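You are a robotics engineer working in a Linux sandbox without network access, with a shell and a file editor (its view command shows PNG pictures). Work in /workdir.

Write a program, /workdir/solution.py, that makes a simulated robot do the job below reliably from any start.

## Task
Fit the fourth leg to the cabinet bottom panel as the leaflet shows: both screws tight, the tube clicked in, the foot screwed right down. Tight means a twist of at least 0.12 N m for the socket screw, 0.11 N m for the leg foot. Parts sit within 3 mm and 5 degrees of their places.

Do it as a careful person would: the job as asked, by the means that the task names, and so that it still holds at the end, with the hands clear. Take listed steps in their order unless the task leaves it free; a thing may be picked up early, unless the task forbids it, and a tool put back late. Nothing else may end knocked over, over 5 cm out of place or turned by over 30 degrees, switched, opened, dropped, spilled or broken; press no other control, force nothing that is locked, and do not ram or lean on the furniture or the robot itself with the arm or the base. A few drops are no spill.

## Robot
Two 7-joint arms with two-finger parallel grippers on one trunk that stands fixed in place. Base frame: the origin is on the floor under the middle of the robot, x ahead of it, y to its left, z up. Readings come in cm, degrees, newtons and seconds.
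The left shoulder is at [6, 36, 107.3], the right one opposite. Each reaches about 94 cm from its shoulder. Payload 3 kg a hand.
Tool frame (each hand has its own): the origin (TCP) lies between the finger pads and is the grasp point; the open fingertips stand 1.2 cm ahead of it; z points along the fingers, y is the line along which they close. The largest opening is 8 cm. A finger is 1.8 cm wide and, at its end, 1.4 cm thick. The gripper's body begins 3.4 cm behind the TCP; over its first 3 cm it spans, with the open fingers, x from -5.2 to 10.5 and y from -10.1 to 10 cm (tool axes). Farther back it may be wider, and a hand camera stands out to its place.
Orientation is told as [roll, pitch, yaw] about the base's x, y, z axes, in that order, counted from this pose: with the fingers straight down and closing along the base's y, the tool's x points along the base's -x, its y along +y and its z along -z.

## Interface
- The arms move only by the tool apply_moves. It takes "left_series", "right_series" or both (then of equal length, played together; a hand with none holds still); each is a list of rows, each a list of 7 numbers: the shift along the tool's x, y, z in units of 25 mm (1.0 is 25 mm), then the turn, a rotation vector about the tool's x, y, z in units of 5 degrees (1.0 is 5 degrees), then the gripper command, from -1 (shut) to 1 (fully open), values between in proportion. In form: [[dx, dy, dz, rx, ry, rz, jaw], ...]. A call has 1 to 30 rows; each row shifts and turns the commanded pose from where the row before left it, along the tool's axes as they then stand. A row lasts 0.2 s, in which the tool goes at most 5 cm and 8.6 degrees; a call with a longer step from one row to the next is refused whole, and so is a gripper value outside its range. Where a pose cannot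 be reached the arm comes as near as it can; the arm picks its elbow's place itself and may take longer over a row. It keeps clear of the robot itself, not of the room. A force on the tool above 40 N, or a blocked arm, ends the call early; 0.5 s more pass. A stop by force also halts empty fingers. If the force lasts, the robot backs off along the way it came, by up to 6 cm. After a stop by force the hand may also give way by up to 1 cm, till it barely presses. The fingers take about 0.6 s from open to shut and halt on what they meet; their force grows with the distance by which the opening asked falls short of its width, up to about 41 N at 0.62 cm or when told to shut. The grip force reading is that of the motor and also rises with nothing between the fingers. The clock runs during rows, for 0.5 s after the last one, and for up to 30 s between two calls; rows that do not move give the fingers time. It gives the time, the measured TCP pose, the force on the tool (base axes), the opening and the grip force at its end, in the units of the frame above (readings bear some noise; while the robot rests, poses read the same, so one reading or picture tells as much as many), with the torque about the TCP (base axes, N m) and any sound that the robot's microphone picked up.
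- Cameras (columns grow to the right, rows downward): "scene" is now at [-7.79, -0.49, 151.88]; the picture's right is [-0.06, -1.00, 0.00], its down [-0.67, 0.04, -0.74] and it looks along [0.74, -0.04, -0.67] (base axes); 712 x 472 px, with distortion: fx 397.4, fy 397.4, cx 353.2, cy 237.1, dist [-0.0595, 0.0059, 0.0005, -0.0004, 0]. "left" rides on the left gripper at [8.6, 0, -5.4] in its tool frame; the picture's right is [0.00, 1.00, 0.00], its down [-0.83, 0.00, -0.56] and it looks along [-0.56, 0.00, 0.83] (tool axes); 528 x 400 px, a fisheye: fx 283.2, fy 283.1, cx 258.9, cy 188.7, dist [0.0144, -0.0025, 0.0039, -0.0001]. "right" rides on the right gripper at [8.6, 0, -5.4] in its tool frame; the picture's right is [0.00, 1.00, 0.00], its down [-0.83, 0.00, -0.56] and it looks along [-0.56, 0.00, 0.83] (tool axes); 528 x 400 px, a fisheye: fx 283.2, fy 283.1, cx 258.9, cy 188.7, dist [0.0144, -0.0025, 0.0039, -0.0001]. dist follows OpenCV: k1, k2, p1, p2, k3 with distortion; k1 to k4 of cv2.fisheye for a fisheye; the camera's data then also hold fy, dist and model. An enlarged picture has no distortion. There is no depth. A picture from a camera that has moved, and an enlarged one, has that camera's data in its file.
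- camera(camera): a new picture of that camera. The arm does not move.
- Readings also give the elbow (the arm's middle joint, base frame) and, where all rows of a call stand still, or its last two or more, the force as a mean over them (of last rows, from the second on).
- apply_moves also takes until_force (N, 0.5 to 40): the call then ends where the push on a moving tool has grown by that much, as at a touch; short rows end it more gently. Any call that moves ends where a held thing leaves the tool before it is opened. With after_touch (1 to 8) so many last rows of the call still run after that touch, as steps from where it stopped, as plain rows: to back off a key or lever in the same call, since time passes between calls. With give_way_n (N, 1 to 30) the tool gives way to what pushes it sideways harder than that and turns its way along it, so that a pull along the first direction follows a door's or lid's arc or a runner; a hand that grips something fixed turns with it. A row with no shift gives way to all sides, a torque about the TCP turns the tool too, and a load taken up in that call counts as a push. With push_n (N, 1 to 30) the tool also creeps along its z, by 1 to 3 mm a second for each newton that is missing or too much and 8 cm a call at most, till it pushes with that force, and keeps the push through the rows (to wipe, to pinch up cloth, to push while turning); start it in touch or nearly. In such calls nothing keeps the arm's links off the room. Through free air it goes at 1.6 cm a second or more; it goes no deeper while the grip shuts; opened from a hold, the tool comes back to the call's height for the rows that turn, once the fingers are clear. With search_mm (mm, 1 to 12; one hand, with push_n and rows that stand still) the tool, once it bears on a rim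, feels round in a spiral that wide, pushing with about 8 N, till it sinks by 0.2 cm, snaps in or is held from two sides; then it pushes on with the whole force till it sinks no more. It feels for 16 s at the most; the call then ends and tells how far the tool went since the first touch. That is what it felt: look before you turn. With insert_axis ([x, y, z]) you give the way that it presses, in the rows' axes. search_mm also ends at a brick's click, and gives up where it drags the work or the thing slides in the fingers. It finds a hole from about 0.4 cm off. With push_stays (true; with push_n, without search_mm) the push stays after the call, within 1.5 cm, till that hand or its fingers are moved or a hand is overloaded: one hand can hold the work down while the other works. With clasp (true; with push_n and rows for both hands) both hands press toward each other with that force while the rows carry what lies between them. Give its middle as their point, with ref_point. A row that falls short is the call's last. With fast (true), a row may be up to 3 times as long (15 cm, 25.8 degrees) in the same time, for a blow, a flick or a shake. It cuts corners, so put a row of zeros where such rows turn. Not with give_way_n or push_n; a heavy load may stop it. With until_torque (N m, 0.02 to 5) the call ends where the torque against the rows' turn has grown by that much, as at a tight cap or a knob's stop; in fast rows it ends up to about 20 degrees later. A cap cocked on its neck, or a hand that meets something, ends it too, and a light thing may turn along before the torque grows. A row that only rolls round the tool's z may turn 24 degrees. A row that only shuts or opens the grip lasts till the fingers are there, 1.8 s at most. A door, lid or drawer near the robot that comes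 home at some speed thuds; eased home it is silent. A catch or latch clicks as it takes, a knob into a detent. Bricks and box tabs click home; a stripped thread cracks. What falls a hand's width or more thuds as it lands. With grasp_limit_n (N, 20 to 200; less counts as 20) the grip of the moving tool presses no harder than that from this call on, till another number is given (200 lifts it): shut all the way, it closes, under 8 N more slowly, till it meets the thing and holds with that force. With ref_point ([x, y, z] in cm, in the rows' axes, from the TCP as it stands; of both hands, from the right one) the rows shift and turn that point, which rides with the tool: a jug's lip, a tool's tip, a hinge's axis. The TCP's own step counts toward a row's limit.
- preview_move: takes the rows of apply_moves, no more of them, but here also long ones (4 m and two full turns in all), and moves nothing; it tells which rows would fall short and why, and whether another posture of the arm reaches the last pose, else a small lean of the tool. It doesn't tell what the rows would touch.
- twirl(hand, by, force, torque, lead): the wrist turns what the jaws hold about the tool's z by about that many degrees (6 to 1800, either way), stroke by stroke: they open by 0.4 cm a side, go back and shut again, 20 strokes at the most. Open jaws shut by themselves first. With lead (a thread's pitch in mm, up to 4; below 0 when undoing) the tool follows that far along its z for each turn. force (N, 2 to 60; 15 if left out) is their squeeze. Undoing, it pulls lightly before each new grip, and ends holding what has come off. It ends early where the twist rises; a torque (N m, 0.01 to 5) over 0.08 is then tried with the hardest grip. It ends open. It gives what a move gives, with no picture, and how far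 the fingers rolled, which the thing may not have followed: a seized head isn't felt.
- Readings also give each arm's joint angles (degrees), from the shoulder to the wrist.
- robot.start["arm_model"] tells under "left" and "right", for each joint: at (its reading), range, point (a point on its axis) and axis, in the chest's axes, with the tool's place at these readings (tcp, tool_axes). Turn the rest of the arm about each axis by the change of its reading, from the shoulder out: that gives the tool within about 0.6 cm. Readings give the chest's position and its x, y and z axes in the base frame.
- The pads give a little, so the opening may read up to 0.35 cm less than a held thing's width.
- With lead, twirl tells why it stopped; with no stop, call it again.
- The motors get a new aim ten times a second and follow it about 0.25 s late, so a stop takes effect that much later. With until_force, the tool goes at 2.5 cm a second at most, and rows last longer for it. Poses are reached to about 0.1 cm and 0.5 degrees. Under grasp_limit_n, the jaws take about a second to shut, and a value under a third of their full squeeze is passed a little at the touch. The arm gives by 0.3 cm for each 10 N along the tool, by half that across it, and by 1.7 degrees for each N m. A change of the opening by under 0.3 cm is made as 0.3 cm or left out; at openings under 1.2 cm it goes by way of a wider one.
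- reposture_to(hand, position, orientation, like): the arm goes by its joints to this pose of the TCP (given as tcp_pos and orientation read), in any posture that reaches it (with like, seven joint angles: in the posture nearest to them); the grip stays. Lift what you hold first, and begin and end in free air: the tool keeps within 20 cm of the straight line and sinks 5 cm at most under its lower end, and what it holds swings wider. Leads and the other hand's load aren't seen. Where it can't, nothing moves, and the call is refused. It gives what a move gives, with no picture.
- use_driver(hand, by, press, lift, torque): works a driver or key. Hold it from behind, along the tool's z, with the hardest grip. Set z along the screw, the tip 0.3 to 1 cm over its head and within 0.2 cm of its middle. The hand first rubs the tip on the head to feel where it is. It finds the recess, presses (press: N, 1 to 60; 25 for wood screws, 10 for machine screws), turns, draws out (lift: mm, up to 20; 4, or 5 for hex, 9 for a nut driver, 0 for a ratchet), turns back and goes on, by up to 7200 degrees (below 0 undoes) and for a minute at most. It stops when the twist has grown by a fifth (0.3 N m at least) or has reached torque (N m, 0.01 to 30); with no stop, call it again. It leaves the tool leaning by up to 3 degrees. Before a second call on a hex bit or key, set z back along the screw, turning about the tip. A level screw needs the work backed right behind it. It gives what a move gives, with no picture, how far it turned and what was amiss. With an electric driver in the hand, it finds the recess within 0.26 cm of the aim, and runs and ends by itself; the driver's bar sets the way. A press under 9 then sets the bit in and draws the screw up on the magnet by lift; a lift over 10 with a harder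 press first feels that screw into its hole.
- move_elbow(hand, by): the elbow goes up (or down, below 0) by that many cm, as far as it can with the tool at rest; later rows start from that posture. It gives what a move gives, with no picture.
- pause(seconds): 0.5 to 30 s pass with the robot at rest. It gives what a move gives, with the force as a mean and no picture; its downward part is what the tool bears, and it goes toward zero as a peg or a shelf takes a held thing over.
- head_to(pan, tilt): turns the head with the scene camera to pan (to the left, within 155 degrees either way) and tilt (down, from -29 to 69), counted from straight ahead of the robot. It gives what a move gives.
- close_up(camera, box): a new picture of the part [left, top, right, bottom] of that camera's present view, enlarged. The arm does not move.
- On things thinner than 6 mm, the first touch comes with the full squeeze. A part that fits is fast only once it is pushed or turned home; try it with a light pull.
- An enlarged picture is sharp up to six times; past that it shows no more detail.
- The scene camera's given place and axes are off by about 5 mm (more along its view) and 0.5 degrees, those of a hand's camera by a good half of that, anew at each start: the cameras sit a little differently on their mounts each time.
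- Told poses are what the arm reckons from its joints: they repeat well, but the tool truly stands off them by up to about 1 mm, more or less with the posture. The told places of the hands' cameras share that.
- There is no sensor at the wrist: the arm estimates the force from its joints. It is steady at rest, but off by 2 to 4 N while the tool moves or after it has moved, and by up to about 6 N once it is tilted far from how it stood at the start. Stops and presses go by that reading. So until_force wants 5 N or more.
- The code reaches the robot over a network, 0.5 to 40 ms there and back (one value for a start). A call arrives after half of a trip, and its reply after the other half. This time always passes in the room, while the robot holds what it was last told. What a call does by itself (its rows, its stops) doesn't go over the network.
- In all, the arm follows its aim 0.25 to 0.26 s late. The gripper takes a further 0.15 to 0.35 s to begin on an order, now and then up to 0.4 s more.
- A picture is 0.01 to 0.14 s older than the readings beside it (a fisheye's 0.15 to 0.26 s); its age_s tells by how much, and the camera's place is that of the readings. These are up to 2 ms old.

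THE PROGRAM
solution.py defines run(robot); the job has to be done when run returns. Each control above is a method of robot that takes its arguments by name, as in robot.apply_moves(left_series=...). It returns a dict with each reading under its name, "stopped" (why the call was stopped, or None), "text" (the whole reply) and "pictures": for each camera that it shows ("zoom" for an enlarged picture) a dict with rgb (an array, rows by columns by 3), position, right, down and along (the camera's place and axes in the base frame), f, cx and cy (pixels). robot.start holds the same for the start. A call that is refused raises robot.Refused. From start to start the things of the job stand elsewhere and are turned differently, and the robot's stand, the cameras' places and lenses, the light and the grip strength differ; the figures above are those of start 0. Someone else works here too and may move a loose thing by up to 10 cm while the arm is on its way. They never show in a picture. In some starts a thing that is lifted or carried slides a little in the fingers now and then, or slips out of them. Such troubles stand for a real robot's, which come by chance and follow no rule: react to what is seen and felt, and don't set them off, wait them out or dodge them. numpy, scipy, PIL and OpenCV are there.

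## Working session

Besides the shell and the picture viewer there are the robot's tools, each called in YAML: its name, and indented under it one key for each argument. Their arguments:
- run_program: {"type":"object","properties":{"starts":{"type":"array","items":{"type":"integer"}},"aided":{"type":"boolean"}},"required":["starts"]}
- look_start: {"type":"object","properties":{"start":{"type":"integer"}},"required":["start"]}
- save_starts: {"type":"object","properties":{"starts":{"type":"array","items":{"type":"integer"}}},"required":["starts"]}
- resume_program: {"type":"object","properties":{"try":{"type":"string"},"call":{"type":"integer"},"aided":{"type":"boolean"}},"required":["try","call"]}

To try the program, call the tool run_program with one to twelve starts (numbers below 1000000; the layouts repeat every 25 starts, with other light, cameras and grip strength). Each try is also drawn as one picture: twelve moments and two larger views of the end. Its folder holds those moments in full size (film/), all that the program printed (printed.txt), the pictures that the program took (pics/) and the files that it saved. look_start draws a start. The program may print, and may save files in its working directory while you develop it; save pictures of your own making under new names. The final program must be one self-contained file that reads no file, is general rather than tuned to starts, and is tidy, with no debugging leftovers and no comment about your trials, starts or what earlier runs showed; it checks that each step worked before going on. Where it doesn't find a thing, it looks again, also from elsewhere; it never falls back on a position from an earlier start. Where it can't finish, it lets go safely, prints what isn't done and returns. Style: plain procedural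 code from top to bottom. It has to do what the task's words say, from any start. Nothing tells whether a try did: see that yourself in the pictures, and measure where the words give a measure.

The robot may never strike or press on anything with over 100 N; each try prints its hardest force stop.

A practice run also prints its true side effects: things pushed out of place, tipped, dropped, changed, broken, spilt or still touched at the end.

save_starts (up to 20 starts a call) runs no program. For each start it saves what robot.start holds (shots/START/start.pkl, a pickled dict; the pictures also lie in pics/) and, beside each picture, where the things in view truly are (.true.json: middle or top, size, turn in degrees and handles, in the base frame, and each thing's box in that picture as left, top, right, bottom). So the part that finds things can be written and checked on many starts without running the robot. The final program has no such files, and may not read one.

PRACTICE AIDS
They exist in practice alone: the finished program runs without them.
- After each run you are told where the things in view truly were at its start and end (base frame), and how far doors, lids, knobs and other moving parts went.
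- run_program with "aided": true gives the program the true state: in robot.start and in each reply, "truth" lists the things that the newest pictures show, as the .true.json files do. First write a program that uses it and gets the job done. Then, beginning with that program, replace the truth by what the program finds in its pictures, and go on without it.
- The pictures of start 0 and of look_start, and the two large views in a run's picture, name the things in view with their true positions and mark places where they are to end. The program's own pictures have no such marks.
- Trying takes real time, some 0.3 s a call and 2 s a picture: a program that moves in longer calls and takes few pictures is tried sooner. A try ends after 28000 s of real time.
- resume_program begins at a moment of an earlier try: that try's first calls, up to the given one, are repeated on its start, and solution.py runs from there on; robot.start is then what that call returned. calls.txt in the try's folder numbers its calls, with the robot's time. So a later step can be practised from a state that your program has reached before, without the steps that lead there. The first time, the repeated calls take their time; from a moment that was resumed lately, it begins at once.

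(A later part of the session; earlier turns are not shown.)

```bash
cd /workdir; ls runs/076_start1015; head -5 runs/076_start1015/calls.txt | cut -c1-300; wc -l runs/076_start101[59]/calls.txt; ls runs/076_start1015/pics | grep png | tail -30 | tr '\n' ' '; echo; ls runs/076_start1019/pics | grep png | tail -45 | tr '\n' ' '; cmp solution.py dev/final_076.py
```

```text
calls.txt
film
film.png
pics
printed.txt
solution.py
1 1.1 s head_to
2 1.1 s camera
3 1.1 s preview_move
4 3.1 s apply_moves
5 3.1 s preview_move
  410 runs/076_start1015/calls.txt
  419 runs/076_start1019/calls.txt
  829 total
202_zoom.png 218_zoom.png 223_zoom.png 254_zoom.png 258_zoom.png 265_zoom.png 277_zoom.png 284_zoom.png 297_zoom.png 328_zoom.png 329_zoom.png 333_zoom.png 338_zoom.png 343_zoom.png 344_zoom.png 348_zoom.png 352_zoom.png 358_zoom.png 359_zoom.png 363_zoom.png 367_zoom.png 383_zoom.png 388_zoom.png 389_zoom.png 393_zoom.png 397_zoom.png 413_zoom.png 420_zoom.png 432_zoom.png 436_zoom.png 
220_zoom.png 227_zoom.png 243_zoom.png 248_zoom.png 276_zoom.png 280_zoom.png 283_zoom.png 288_zoom.png 291_zoom.png 292_zoom.png 296_zoom.png 300_zoom.png 307_zoom.png 311_zoom.png 315_zoom.png 319_zoom.png 320_zoom.png 324_zoom.png 329_zoom.png 335_zoom.png 339_zoom.png 343_zoom.png 346_zoom.png 351_zoom.png 354_zoom.png 358_zoom.png 361_zoom.png 362_zoom.png 366_zoom.png 371_zoom.png 378_zoom.png 382_zoom.png 387_zoom.png 390_zoom.png 391_zoom.png 395_zoom.png 399_zoom.png 405_zoom.png 410_zoom.png 414_zoom.png 418_zoom.png 430_zoom.png 434_zoom.png 444_zoom.png 448_zoom.png 
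```

View /workdir/runs/076_start1015/film.png

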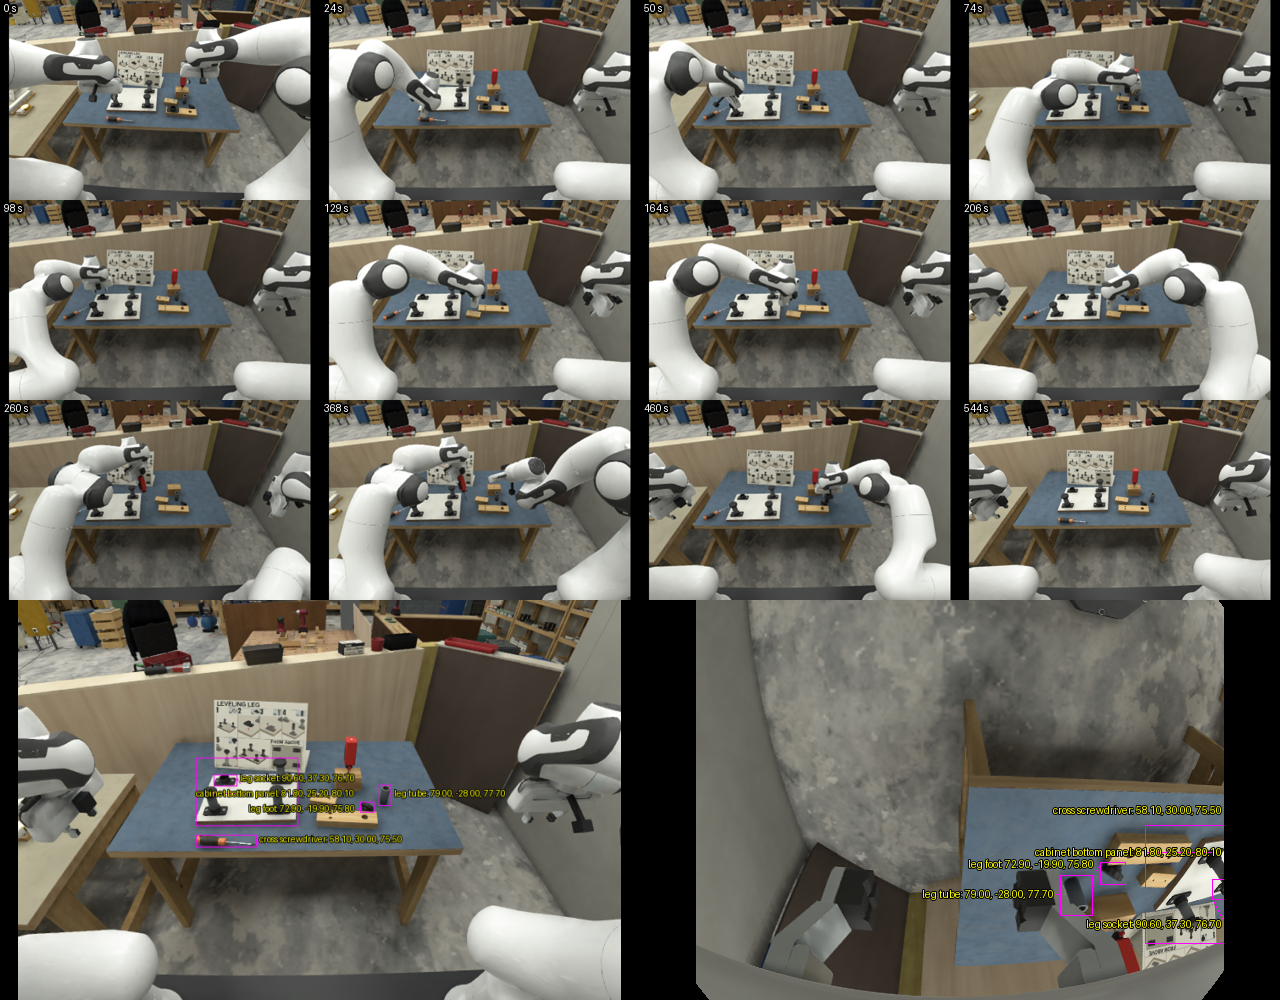

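View /workdir/runs/076_start1019/film.png

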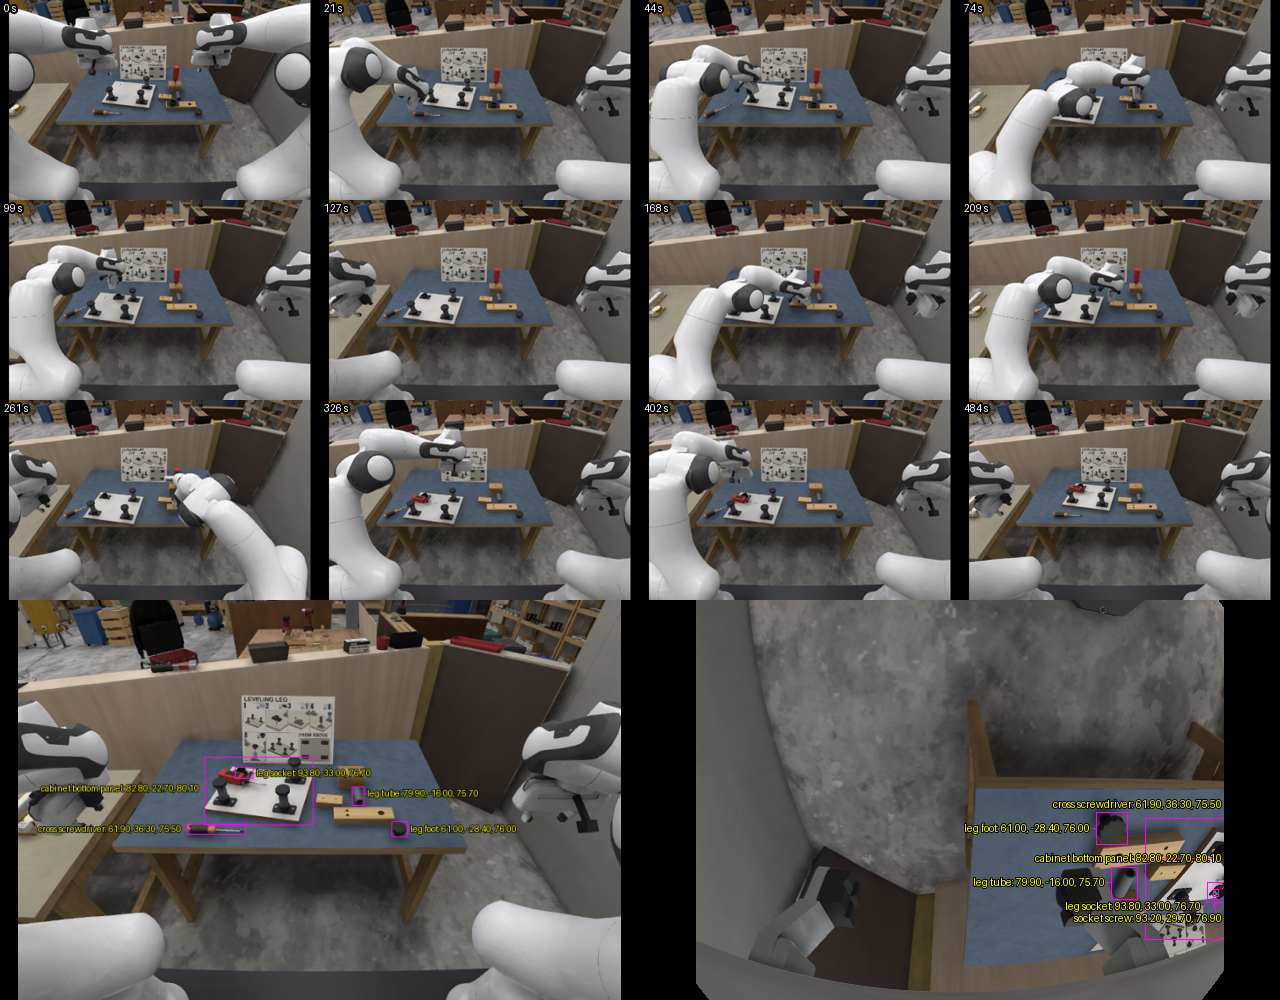

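```bash
cd /workdir; ls; wc -l src/*; cat runs/076_start1015/printed.txt; cat runs/076_start1019/printed.txt
```

```text
__pycache__
dev
my
pics
runs
shots
solution.py
src
start0
   216 src/a_shapes.py
   487 src/b_vision.py
   340 src/c_motion.py
   442 src/d_looking.py
   529 src/e_handling.py
   610 src/f_job.py
  2624 total
Trouble: the right hand finds no place to go to
Trouble: the tube is not where it was
Trouble: the tube is not where it was
Trouble: the tube is not where it was
Trouble: the tube is not where it was
Not done: click the tube in; stand the foot on its thread; screw the foot down
Trouble: the socket slipped out of the left hand
Trouble: the driver slipped out of the left hand
Trouble: the driver is not where it was
Trouble: the driver is not where it was
Trouble: the driver is not where it was
Trouble: the driver is not where it was
Trouble: the driver is not where it was
Trouble: the driver is not where it was
Trouble: the driver is not where it was
Trouble: the driver is not where it was
Trouble: the screwdriver slipped out of the left hand
Not done: drive the screws; put the driver back; click the tube in; stand the foot on its thread; screw the foot down
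```

```bash
cd /workdir; cat src/d_looking.py
```

```text
# ---------------------------------------------------------------- looking

LENSES = {}                                   # a full picture of each camera
MOUNTS = {}                                   # the told pose of each hand camera in its tool frame
FAULTS = {'scene': LEVEL, 'left': LEVEL, 'right': LEVEL}  # each camera's true pose, seen from its told one
SLIDE = 2.1                                   # how far a load is taken to slide down in the fingers at the most


def around(points, margin):
    """The corners of boxes about the points."""
    corners = np.array(list(itertools.product((-1, 1), repeat=3))) * margin
    return (np.atleast_2d(points)[:, None] + corners).reshape(-1, 3)


def look(camera, points):
    """An enlarged picture that shows the points, with the hand's own fingers and load marked as hidden."""
    lens = LENSES[camera]
    if camera == 'scene':
        local = apply(inv(camera_pose(lens) @ FAULTS[camera]), points)
        flat = local[:, :2] / local[:, 2:]
    else:
        command('pause', seconds=0.5)
        local = apply(inv(tool(camera) @ MOUNTS[camera]), points)
        side = norm(local[:, :2], axis=1, keepdims=True) + 1e-6
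        flat = local[:, :2] / side * np.arctan2(side, local[:, 2:])
    pixels = flat * lens['f'] + [lens['cx'], lens['cy']]
    size = np.array(lens['rgb'].shape[1::-1])
    low = np.clip(pixels.min(0), 0, size - 60)
    high = np.clip(pixels.max(0), low + 60, size)
    view = make_view(command('close_up', camera=camera, box=[int(edge) for edge in (*low, *high)])['pictures']['zoom'])
    if camera != 'scene':
        view['pose'][:3, 3] = (tool(camera) @ MOUNTS[camera])[:3, 3]
    view['pose'] = view['pose'] @ FAULTS[camera]
    if camera != 'scene':
        margin = int(0.12 * pixels_per_cm(view, tool(camera)[:3, 3]))
        view['fingers'] = view['hidden'] = silhouette(view, fingers(width(camera)), tool(camera) @ shift(z=-0.3), margin)
        if camera in HELD:
            name, in_hand = HELD[camera]
            view['hidden'] = view['fingers'] | silhouette(view, SHAPES[name], tool(camera) @ in_hand, margin)
    return view


def loose(names):
    """Those of the things that should be lying somewhere on the table."""
    return [name for name in names if name not in DONE and all(name != load[0] for load in HELD.values())]


def missing(name):
    return f'the {name} is not where it was'


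def survey():
    """Find everything with the head camera. What still is where it was known to be keeps its pose."""
    for hand in SIDE:
        park(hand)
    left, right = EDGES.get('left', 66), EDGES.get('right', -60)
    corners = [(53, min(left, 75), TABLE), (53, max(right, -65), TABLE), (95, 0, TABLE + 24)]
    view = look('scene', np.array(corners))
    evidence = table_evidence(view)
    for name in [name for name in THINGS if name in PLACES]:
        pose, share = refine_standing(view, evidence, name, PLACES[name])
        # The head camera is less exact toward the sides of its picture.
        tolerance = max(2, abs(pose[1, 3]) / 20)
        if share > 0.45 and gaps(outline(coloured(name), pose), SHAPES[name], PLACES[name]).max() < tolerance:
            explain(view, evidence, name, pose)
        else:
            del PLACES[name]
    for names in SEARCH_ORDER:
        # What the head camera has twice mistaken is left to the hands' cameras.
        sought = [name for name in loose(names) if name not in PLACES and TROUBLES.count(missing(name)) < 2]
        for name, pose in seek(view, evidence, sought, 0.25).items():
            PLACES[name] = pose
            explain(view, evidence, name, pose)


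def notice(view, sought=None):
    """Correct the poses of the things that a hand camera's picture shows. Gives the names of those seen."""
    evidence = table_evidence(view)
    seen = []
    for name in [name for name in THINGS if name in PLACES]:
        known = PLACES[name]
        points = apply(known, np.vstack([part['inner'] for part in coloured(name)]))
        shown = in_picture(view, points).mean()
        steep = angle_between(view['pose'][:3, 3] - points.mean(0), Z) < 63
        judged = shown > 0.45 and (name == sought or steep and name not in ('panel', 'driver'))
        if judged:
            fits = [refine_standing(view, evidence, name, known)]
            doubted = name == sought and (LET_GO[name] or name == 'socket' and TROUBLES) and name != 'panel'
            if (name in ('foot', 'tube') or doubted) and shown > 0.9:
                other = search(view, evidence, name, possible_rests(name, middle(SHAPES[name], known)))
                if other[1] > 0.4:
                    fits.append(other)
            scores = [merit(view, evidence, name, pose) for pose, _ in fits]
            pose, share = fits[-1] if scores[-1] > 1.03 * scores[0] else fits[0]
            if share > (0.45 if name == 'tube' else 0.6):
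                PLACES[name] = pose @ turn(X, 180) if name == 'tube' and pose[:3, 2] @ known[:3, 2] < 0 else pose
                seen.append(name)
                if name == sought == 'foot':
                    FOOT_VIEWS.append((view, evidence['black'].copy(), pose[:3, 3]))
        if shown > 0 and (name in seen or not judged):
            explain(view, evidence, name, PLACES[name])
    return seen, evidence


def sight(hand, name):
    """Look at the thing from where the hand is. It is trouble if it is gone or has been moved."""
    before = middle(SHAPES[name], PLACES[name])
    view = look(hand, around(outline(SHAPES[name], PLACES[name]), [5, 5, 0]))
    seen, evidence = notice(view, name)
    if name not in seen:
        del PLACES[name]
        raise Trouble(missing(name))
    if norm(middle(SHAPES[name], PLACES[name]) - before) > 4.5:
        raise Trouble(f'the {name} has been moved')
    return view, evidence


def view_poses(point, spot, yaws=range(0, 360, 15), leans=(0, -15, 15, -30, 30)):
    """Tool poses, with costs, that have the point at the given spot of the tool frame."""
    return [(abs(lean) / 8, pointing(point, yaw, lean) @ shift(*-np.array(spot, float))) for yaw in yaws for lean in leans]


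def go_to_any(hand, options, ignore=()):
    """Go to the best of the poses. Gives that pose."""
    opening, load = max(OPENING[hand], width(hand)), HELD.get(hand)
    options = [(cost + detour(hand, pose), pose) for cost, pose in options]
    ranked = best_first(options, lambda pose: strain(hand, [pose], opening, load, ignore))
    for _, pose in itertools.islice(ranked, 8):
        if travel(hand, pose):
            return pose
    raise Trouble(f'the {hand} hand finds no place to go to')


def inspect(name):
    """Look down on the thing with the nearer hand's camera, which tells better how it lies."""
    point = middle(SHAPES[name], PLACES[name])
    hand = 'right' if point[1] < 5 else 'left'
    park(OTHER[hand])
    go_to_any(hand, view_poses(point, (0, 0, 18 if name == 'driver' else 12)))
    sight(hand, name)


def ensure_known(name):
    """Find a thing whose place is not known: with the head camera, then from above with the hands' cameras."""
    if name not in PLACES:
        survey()
    for hand, y in (('right', -8), ('right', -32), ('left', 14), ('left', 42)):
        if name not in PLACES and hand not in HELD:
            park(OTHER[hand])
            spot = np.array([78, y, TABLE])
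            go_to_any(hand, view_poses(spot, (-6, 0, 28), yaws=(0,), leans=(0, 15)))
            view = look(hand, around(spot, [22, 20, 0]))
            PLACES.update(seek(view, notice(view)[1], [name], 0.4))
    if name not in PLACES:
        raise Trouble(f'the {name} is not to be found')


def sight_holes():
    """Measure the seat's holes from where the left hand is. Gives the picture and the holes' pixels."""
    view = look('left', around(seat()[:3, 3], [6.5, 6.5, 0]))
    found = find_holes(view, seat())
    if not found:
        del PLACES['panel']
        raise Trouble('the holes for the socket are not where they were')
    PLACES['panel'] = found[0] @ inv(SEAT)
    return view, found[1]


def sight_leg(hand, name):
    """Measure the fitted leg that the hand is over, and shift the panel's known pose to suit."""
    panel = PLACES.pop(name)
    parts = min((leg(x, y, PANEL_TOP) for x, y in FITTED), key=lambda parts: norm(middle(parts, panel) - tool(hand)[:3, 3]))
    view = look(hand, around(outline(parts, panel), [3, 3, 0]))
    evidence = colour_evidence(view, silhouette(view, SHAPES[name][1:2], panel) & ~silhouette(view, parts, panel, 20))
    pose, share = refine(view, evidence, parts[-1:], lambda values: shift(*values) @ panel, (0.6, 0.6))
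    if share < 0.6 or distance(pose, panel) > 3:
        raise Trouble(missing(name))
    PLACES[name] = pose


def align_head_camera():
    """Measure the seat, and shift all that the head camera has found by the error that it made there."""
    park('right')
    rough = seat()[:3, 3]
    go_to_any('left', [(cost + angle_between((pose @ MOUNTS['left'])[:3, 2], -Z) / 6, pose)
                       for cost, pose in view_poses(rough, (0, 0, 19))])
    sight_holes()
    error = shift(*seat()[:3, 3] - rough)
    PLACES.update({name: error @ pose for name, pose in PLACES.items() if name != 'panel'})
    EDGES.update(near=EDGES['near'] + error[0, 3], left=EDGES['left'] + error[1, 3], right=EDGES['right'] + error[1, 3])
    FAULTS['scene'] = inv(camera_pose(LENSES['scene'])) @ error @ camera_pose(LENSES['scene']) @ FAULTS['scene']


def calibrate_hand_camera():
    """Find how the left camera truly sits, from four views of the seat's holes."""
    park('right')
    point = seat()[:3, 3]

    def stations(yaw):
        return [pointing(point, yaw + half_turn) @ shift(*-np.array(spot))
                for half_turn, spot in ((0, (2, 4, 17)), (0, (0, 0, 5)), (-180, (0, 0, 5)), (-180, (2, 4, 17)))]

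    options = [(0, stations(yaw)) for yaw in range(0, 360, 10)]
    options = [(detour('left', poses[0]), poses) for _, poses in options]
    _, poses = next(best_first(options, lambda poses: strain('left', poses, 8)), (0, []))
    shots = []
    for pose in poses:
        go('left', pose)
        shots.append(sight_holes())
    if not shots:
        raise Trouble('the seat cannot be seen from all sides')

    def residuals(values):
        fault = shift(*values[:3]) @ turn(values[3:6])
        holes = apply(shift(*values[6:9]) @ seat() @ turn(Z, values[9]), PEG_HOLES + SCREW_HOLES)
        misses = [back_project(dict(view, pose=view['pose'] @ fault), pixels, holes[0, 2]) - holes for view, pixels in shots]
        return np.r_[np.ravel(misses) / 0.015, values[:3] / (0.3, 0.3, 0.6), values[3:6] / 0.4, values[8] / 0.04]

    fit = least_squares(residuals, np.zeros(10))
    if np.abs(fit.fun[:-7]).max() * 0.015 > 0.15:
        raise Trouble('the panel moved while it was measured')
    FAULTS['left'] = FAULTS['left'] @ shift(*fit.x[:3]) @ turn(fit.x[3:6])
    PLACES['panel'] = shift(*fit.x[6:9]) @ seat() @ turn(Z, fit.x[9]) @ inv(SEAT)


def sight_seat(yaws=range(0, 360, 15)):
    """Look past the left hand's load at the seat, and measure the holes or the socket there."""
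    load = HELD.get('left')
    depth = max(11, outline(SHAPES[load[0]], load[1])[:, 2].max() + (TUBE_TOP + 3 if 'tube' in DONE else 6)) if load else 11
    go_to_any('left', view_poses(seat()[:3, 3], (5, 0, depth), yaws, (0, 15)))
    if 'socket' not in DONE:
        return sight_holes()[0]
    view = look('left', around(outline(SHAPES['socket'], seat()), [1.2, 1.2, 0]))
    pose, share = fit_socket(view, seat())
    if share < 0.5:
        del PLACES['panel']
        raise Trouble('the socket is not where it was')
    PLACES['panel'] = pose @ inv(SEAT)
    return view


def fit_socket(view, expected):
    if 'tube' in DONE:
        view = dict(view, hidden=view['hidden'] | silhouette(view, leg()[2:3], expected, 12))
    return fit_outline(view, SHAPES['socket'], slid(expected), (0.5, 0.5, 5), (1.2, 0.5, 0.2, 0.1))


def feel_length():
    """Touch the panel with the driver's tip, which shows if the driver has slid along in the fingers."""
    above, in_hand = tool('left'), HELD['left'][1]
    height = (above @ in_hand)[2, 3] - seat()[2, 3]
    slide = (touch_down('left', height + 2.5) @ in_hand)[2, 3] - seat()[2, 3]
    if 0.3 < abs(slide) < SLIDE + 0.5:
        HELD['left'] = 'driver', in_hand @ shift(z=-slide)
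    move('left', above)


def show_load(margin):
    """Hold the left hand's load over the white panel. Gives a picture of its end."""
    name, in_hand = HELD['left']
    points = outline(SHAPES[name], in_hand)
    tip = np.array([0, 0, points[:, 2].max()])
    slide = SLIDE * (name != 'screw')
    sight_line = tip - MOUNTS['left'][:3, 3]
    options = [(cost + height / 6 + norm(spot) / 8, pose)
               for spot in ((0, 0), (2, -4), (-2, -4), (3, 0), (-3, 0), (2, 4), (-2, 4)) for height in (2 + 0.7 * slide, 6, 9)
               for cost, pose in view_poses(apply(PLACES['panel'], (*spot, PANEL_TOP)),
                                            tip + sight_line * height / sight_line[2], range(0, 360, 30), (0, 15))]
    go_to_any('left', options)
    if name == 'driver':
        feel_length()
    points = points[points[:, 2] > tip[2] - 4.5]
    view = look('left', around(apply(tool('left'), np.vstack([points, points + slide * Z])), margin))
    view['hidden'] = view['fingers'] | silhouette(view, SHAPES['panel'][2:], PLACES['panel'], 8)
    return view


def measure_load():
    """See how the left hand's load sits in the fingers."""
    view = show_load(2.0 if HELD['left'][0] == 'driver' else 0.9)
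    here, (name, in_hand) = tool('left'), HELD['left']

    def posed(slide):
        return lambda values: (here @ shift(*values[:3]) @ about(0.6 * Z, turn([*values[3:5], 0]))
                               @ shift(z=slide) @ in_hand @ turn(Z, values[5]))

    if name == 'driver':
        tip, contrast = find_tip(view, here @ in_hand)
        pivot = apply(here, -6 * Z)
        pose = about(pivot, swing(apply(here, in_hand[:3, 3]) - pivot, tip - pivot)) @ here @ in_hand
        shown = contrast > 0.025
    else:
        spreads = (0.05, 0.06, 0.1, 15, 5, 5) if name == 'screw' else (0.25, 0.06, 0.4, 1, 7, 7)
        fits = [fit_outline(view, CLOSE_SHAPES[name], posed(slide), spreads, (0.8, 0.4, 0.2, 0.1))
                for slide in ([0] if name == 'screw' else np.linspace(0, SLIDE, 4))]
        pose, share = next(fit for fit in fits if fit[1] > max(share for _, share in fits) - 0.06)
        shown = share > 0.35
        if name == 'screw':
            # Its hole sets a slightly leaning screw straight, so the hand need not make up for all of the lean.
            lean = turn_vector(swing(pose[:3, 2], (here @ in_hand)[:3, 2]))
            pose = about(pose[:3, 3], turn(unit(lean), min(norm(lean) / 2, 2.5))) @ pose
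    if not shown:
        raise Trouble(f'the {name} does not show in the fingers as it should')
    HELD['left'] = name, inv(here) @ pose


def sight_tool_block():
    """Look down on the tool block with the right camera. The driver stands in its middle."""
    park('left')
    go_to_any('right', view_poses(apply(PLACES['tool block'], 7 * Z), (-14, 0, 22), (0, 15, -15), (0, 15)))
    sight('right', 'tool block')
    block = PLACES['tool block']
    PLACES['driver'] = shift(*block[:3, 3]) @ turn(Z, wrap(heading(block[:3, 0]), 90)) @ STANCES['driver'][0]


def check_driver(hand, name):
    """Seen from the side, the driver's distance is unsure, so this only checks that it is still there."""
    known = PLACES[name]
    sight(hand, name)
    if distance(PLACES[name], known) > 2:
        raise Trouble('the driver has been moved')
    PLACES[name] = known


def screws_in_block(view, evidence):
    """The poses of the screws that stand in their block. They may lean in their holes."""
    block = PLACES['screw block']
    evidence = {'steel': np.where(silhouette(view, SHAPES['screw block'][1:], block), evidence['steel'], -0.3)}
    shown = [rod('steel', 0.57, 0.8, 1.6)] + SHAPES['screw'][2:]
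    fits = [refine(view, evidence, shown, lambda values: shift(*values[:2]) @ block @ shift(*stand)
                   @ about(0.3 * Z, turn([*values[2:], 0])), (0.06, 0.06, 12, 12), stiffness=0.01) for stand in SCREW_STANDS]
    return [pose for pose, share in fits if share > 0.5 and angle_between(pose[:3, 2], Z) < 32]


def sight_screw(hand, name):
    """Look at the screw block, and measure the screw that is nearest to the one aimed at.

    A leaning screw is noted as upright over its tip, with y along its lean: fingers that close that way set it straight.
    """
    screws = screws_in_block(*sight(hand, 'screw block'))
    if not screws:
        raise BlockEmpty('there is no screw in the block')
    pose = min(screws, key=lambda pose: distance(pose, PLACES[name]))
    height, across = (0.2, pose[:3, 2]) if angle_between(pose[:3, 2], Z) > 6.5 else (1.8, tool(hand)[:3, 1])
    PLACES[name] = shift(*apply(pose, height * Z) - height * Z) @ turn(Z, heading(across) - 90)


def screw_in_hole(view, hole):
    """The pose of the screw in this hole of the socket, or None if there is none. Its steel shows against the black plate."""
    plate = silhouette(view, SHAPES['socket'][:1], seat()) & ~view['hidden']
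    evidence = {'steel': above(view['light'], np.median(view['light'][plate]) + 0.45, 0.2) * plate}
    pose, share = refine(view, evidence, SHAPES['screw'][1:], lambda values: standing_screw(hole) @ shift(*values[:2])
                         @ about(0.4 * Z, turn([*values[2:], 0])), (0.04, 0.04, 10, 10), stiffness=0.01)
    return pose if share > 0 else None


def sight_fallen_screw(hand, name, least=0.0):
    """Correct the fallen screw's pose. Gives False if it does not show from where the hand is."""
    point = middle(SHAPES[name], PLACES[name])
    pose, likeness = spot_screw(look(hand, around(point, [3.5, 3.5, 0])), point, least)
    if likeness > 0.22:
        PLACES[name] = pose
    return likeness > 0.22


def free_camera(point):
    """The hand to look at the point with, best the left one, whose camera is measured. The other hand makes way."""
    hand = 'left' if point[1] > 0 or stretch('left', pointing(point)) < REACH + 8 else 'right'
    park(OTHER[hand])
    return hand


def find_fallen_screw():
    """Look down from all sides where a screw or its block has left a hand, then farther off."""
    points = []
    for point in LET_GO['screw'][:-4:-1] + [PLACES['screw block'][:3, 3]] + LET_GO['screw block']:
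        if all(norm((point - other)[:2]) > 6 for other in points):
            points.append(np.array([*point[:2], TABLE]))
    stations = [(point, yaw + 25 * repeats()) for yaw in (-120, 60, -30, 150) for point in points]
    stations += [(point + (x, y, 0), -90) for point in points
                 for x, y in ((0, 22), (0, -22), (-16, 10), (-16, -10), (12, 10), (12, -10))]
    for point, yaw in stations:
        PLACES.pop('screw', None)
        with contextlib.suppress(Trouble):
            hand = free_camera(point)
            go_to_any(hand, view_poses(point, (0, 0, 20), range(yaw - 45, yaw + 46, 15), (0, 15, -15)))
            pose, likeness = spot_screw(look(hand, around(point, [15, 15, 0])), point, 0.21)
            if likeness > 0.2:
                point = middle(SHAPES['screw'], pose)
                hand = free_camera(point)
                go_to_any(hand, [(cost + depth / 3 - 6 * min(room(np.linspace(point, (aim @ MOUNTS[hand])[:3, 3], 15)[2:]), 1.2), aim)
                                 for depth in (9, 14) for cost, aim in view_poses(point, (3, 0, depth))])
                PLACES['screw'] = pose
                if pose[2, 2] > -0.5 and sight_fallen_screw(hand, 'screw') or sight_fallen_screw(hand, 'screw', 0.01):
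                    LET_GO['screw'].append(point)
                    return
    raise Trouble('a screw is not to be found')


def sight_stand(stand):
    """Look past the left hand's load at a hole of the screw block. Gives the pose of a screw that stands in it."""
    mouth = apply(PLACES['screw block'], (*stand[:2], 3))
    go_to_any('left', view_poses(mouth, (6, 0, 9), leans=(0, 15)))
    spots = [centre for centre, _ in round_spots(look('left', around(mouth, [2, 2, 0])), mouth) if norm(centre - mouth) < 1.5]
    if not spots:
        raise Trouble('the screw block is not where it was')
    return shift(*spots[0][:2], TABLE + stand[2])


def end_views(hand):
    """Tool poses, with costs, from which the camera has a free view of an end of the tube."""
    ends = [end for end in (PLACES['tube'], PLACES['tube'] @ turn(X, 180)) if end[2, 2] > -0.5]
    for end, azimuth, elevation, yaw in itertools.product(ends, (0, -25, 25), (40, 55, 68), range(0, 360, 30)):
        point = apply(end, [0, 0, TUBE_LENGTH / 2])
        bearing = heading(end[:3, 2] if end[2, 2] < 0.5 else SHOULDER[hand] - point) + azimuth
        way = (turn(Z, bearing) @ turn(Y, -elevation))[:3, 0]
        upright = pointing(point, yaw)
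        aim = swing((upright @ MOUNTS[hand] @ turn(X, 10))[:3, 2], -way) @ upright
        aim[:3, 3] += point + 15 * way - (aim @ MOUNTS[hand])[:3, 3]
        space = room(point + np.outer(range(2, 15), way), ['tube'])
        if space > 1.4:
            yield abs(azimuth) / 20 + elevation / 8 + angle_between(aim[:3, 2], -Z) / 20 + 15 * max(1.8 - space, 0), aim


def face_tube():
    """Look at one end of the tube, and turn its known pose so that z points to the countersunk end."""
    for _ in range(3):
        axis = PLACES['tube'][:3, 2]
        hand = 'right' if PLACES['tube'][1, 3] < 10 else 'left'
        park(OTHER[hand])
        go_to_any(hand, list(end_views(hand)))
        sight(hand, 'tube')
        if abs(PLACES['tube'][:3, 2] @ axis) > 0.9:
            break
    else:
        raise Trouble('the tube does not lie as it seemed')
    eye = (tool(hand) @ MOUNTS[hand])[:3, 3]
    pose = max((PLACES['tube'], PLACES['tube'] @ turn(X, 180)), key=lambda pose: pose[:3, 2] @ (eye - pose[:3, 3]))
    end = pose @ shift(z=TUBE_LENGTH / 2)
    view = look(hand, around(end[:3, 3], 1.9))
    countersunk = fit_tube_end(view, end, COUNTERSUNK_END) > fit_tube_end(view, end, CHAMFERED_END) - 0.06
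    PLACES['tube'] = pose if countersunk else pose @ turn(X, 180)
```

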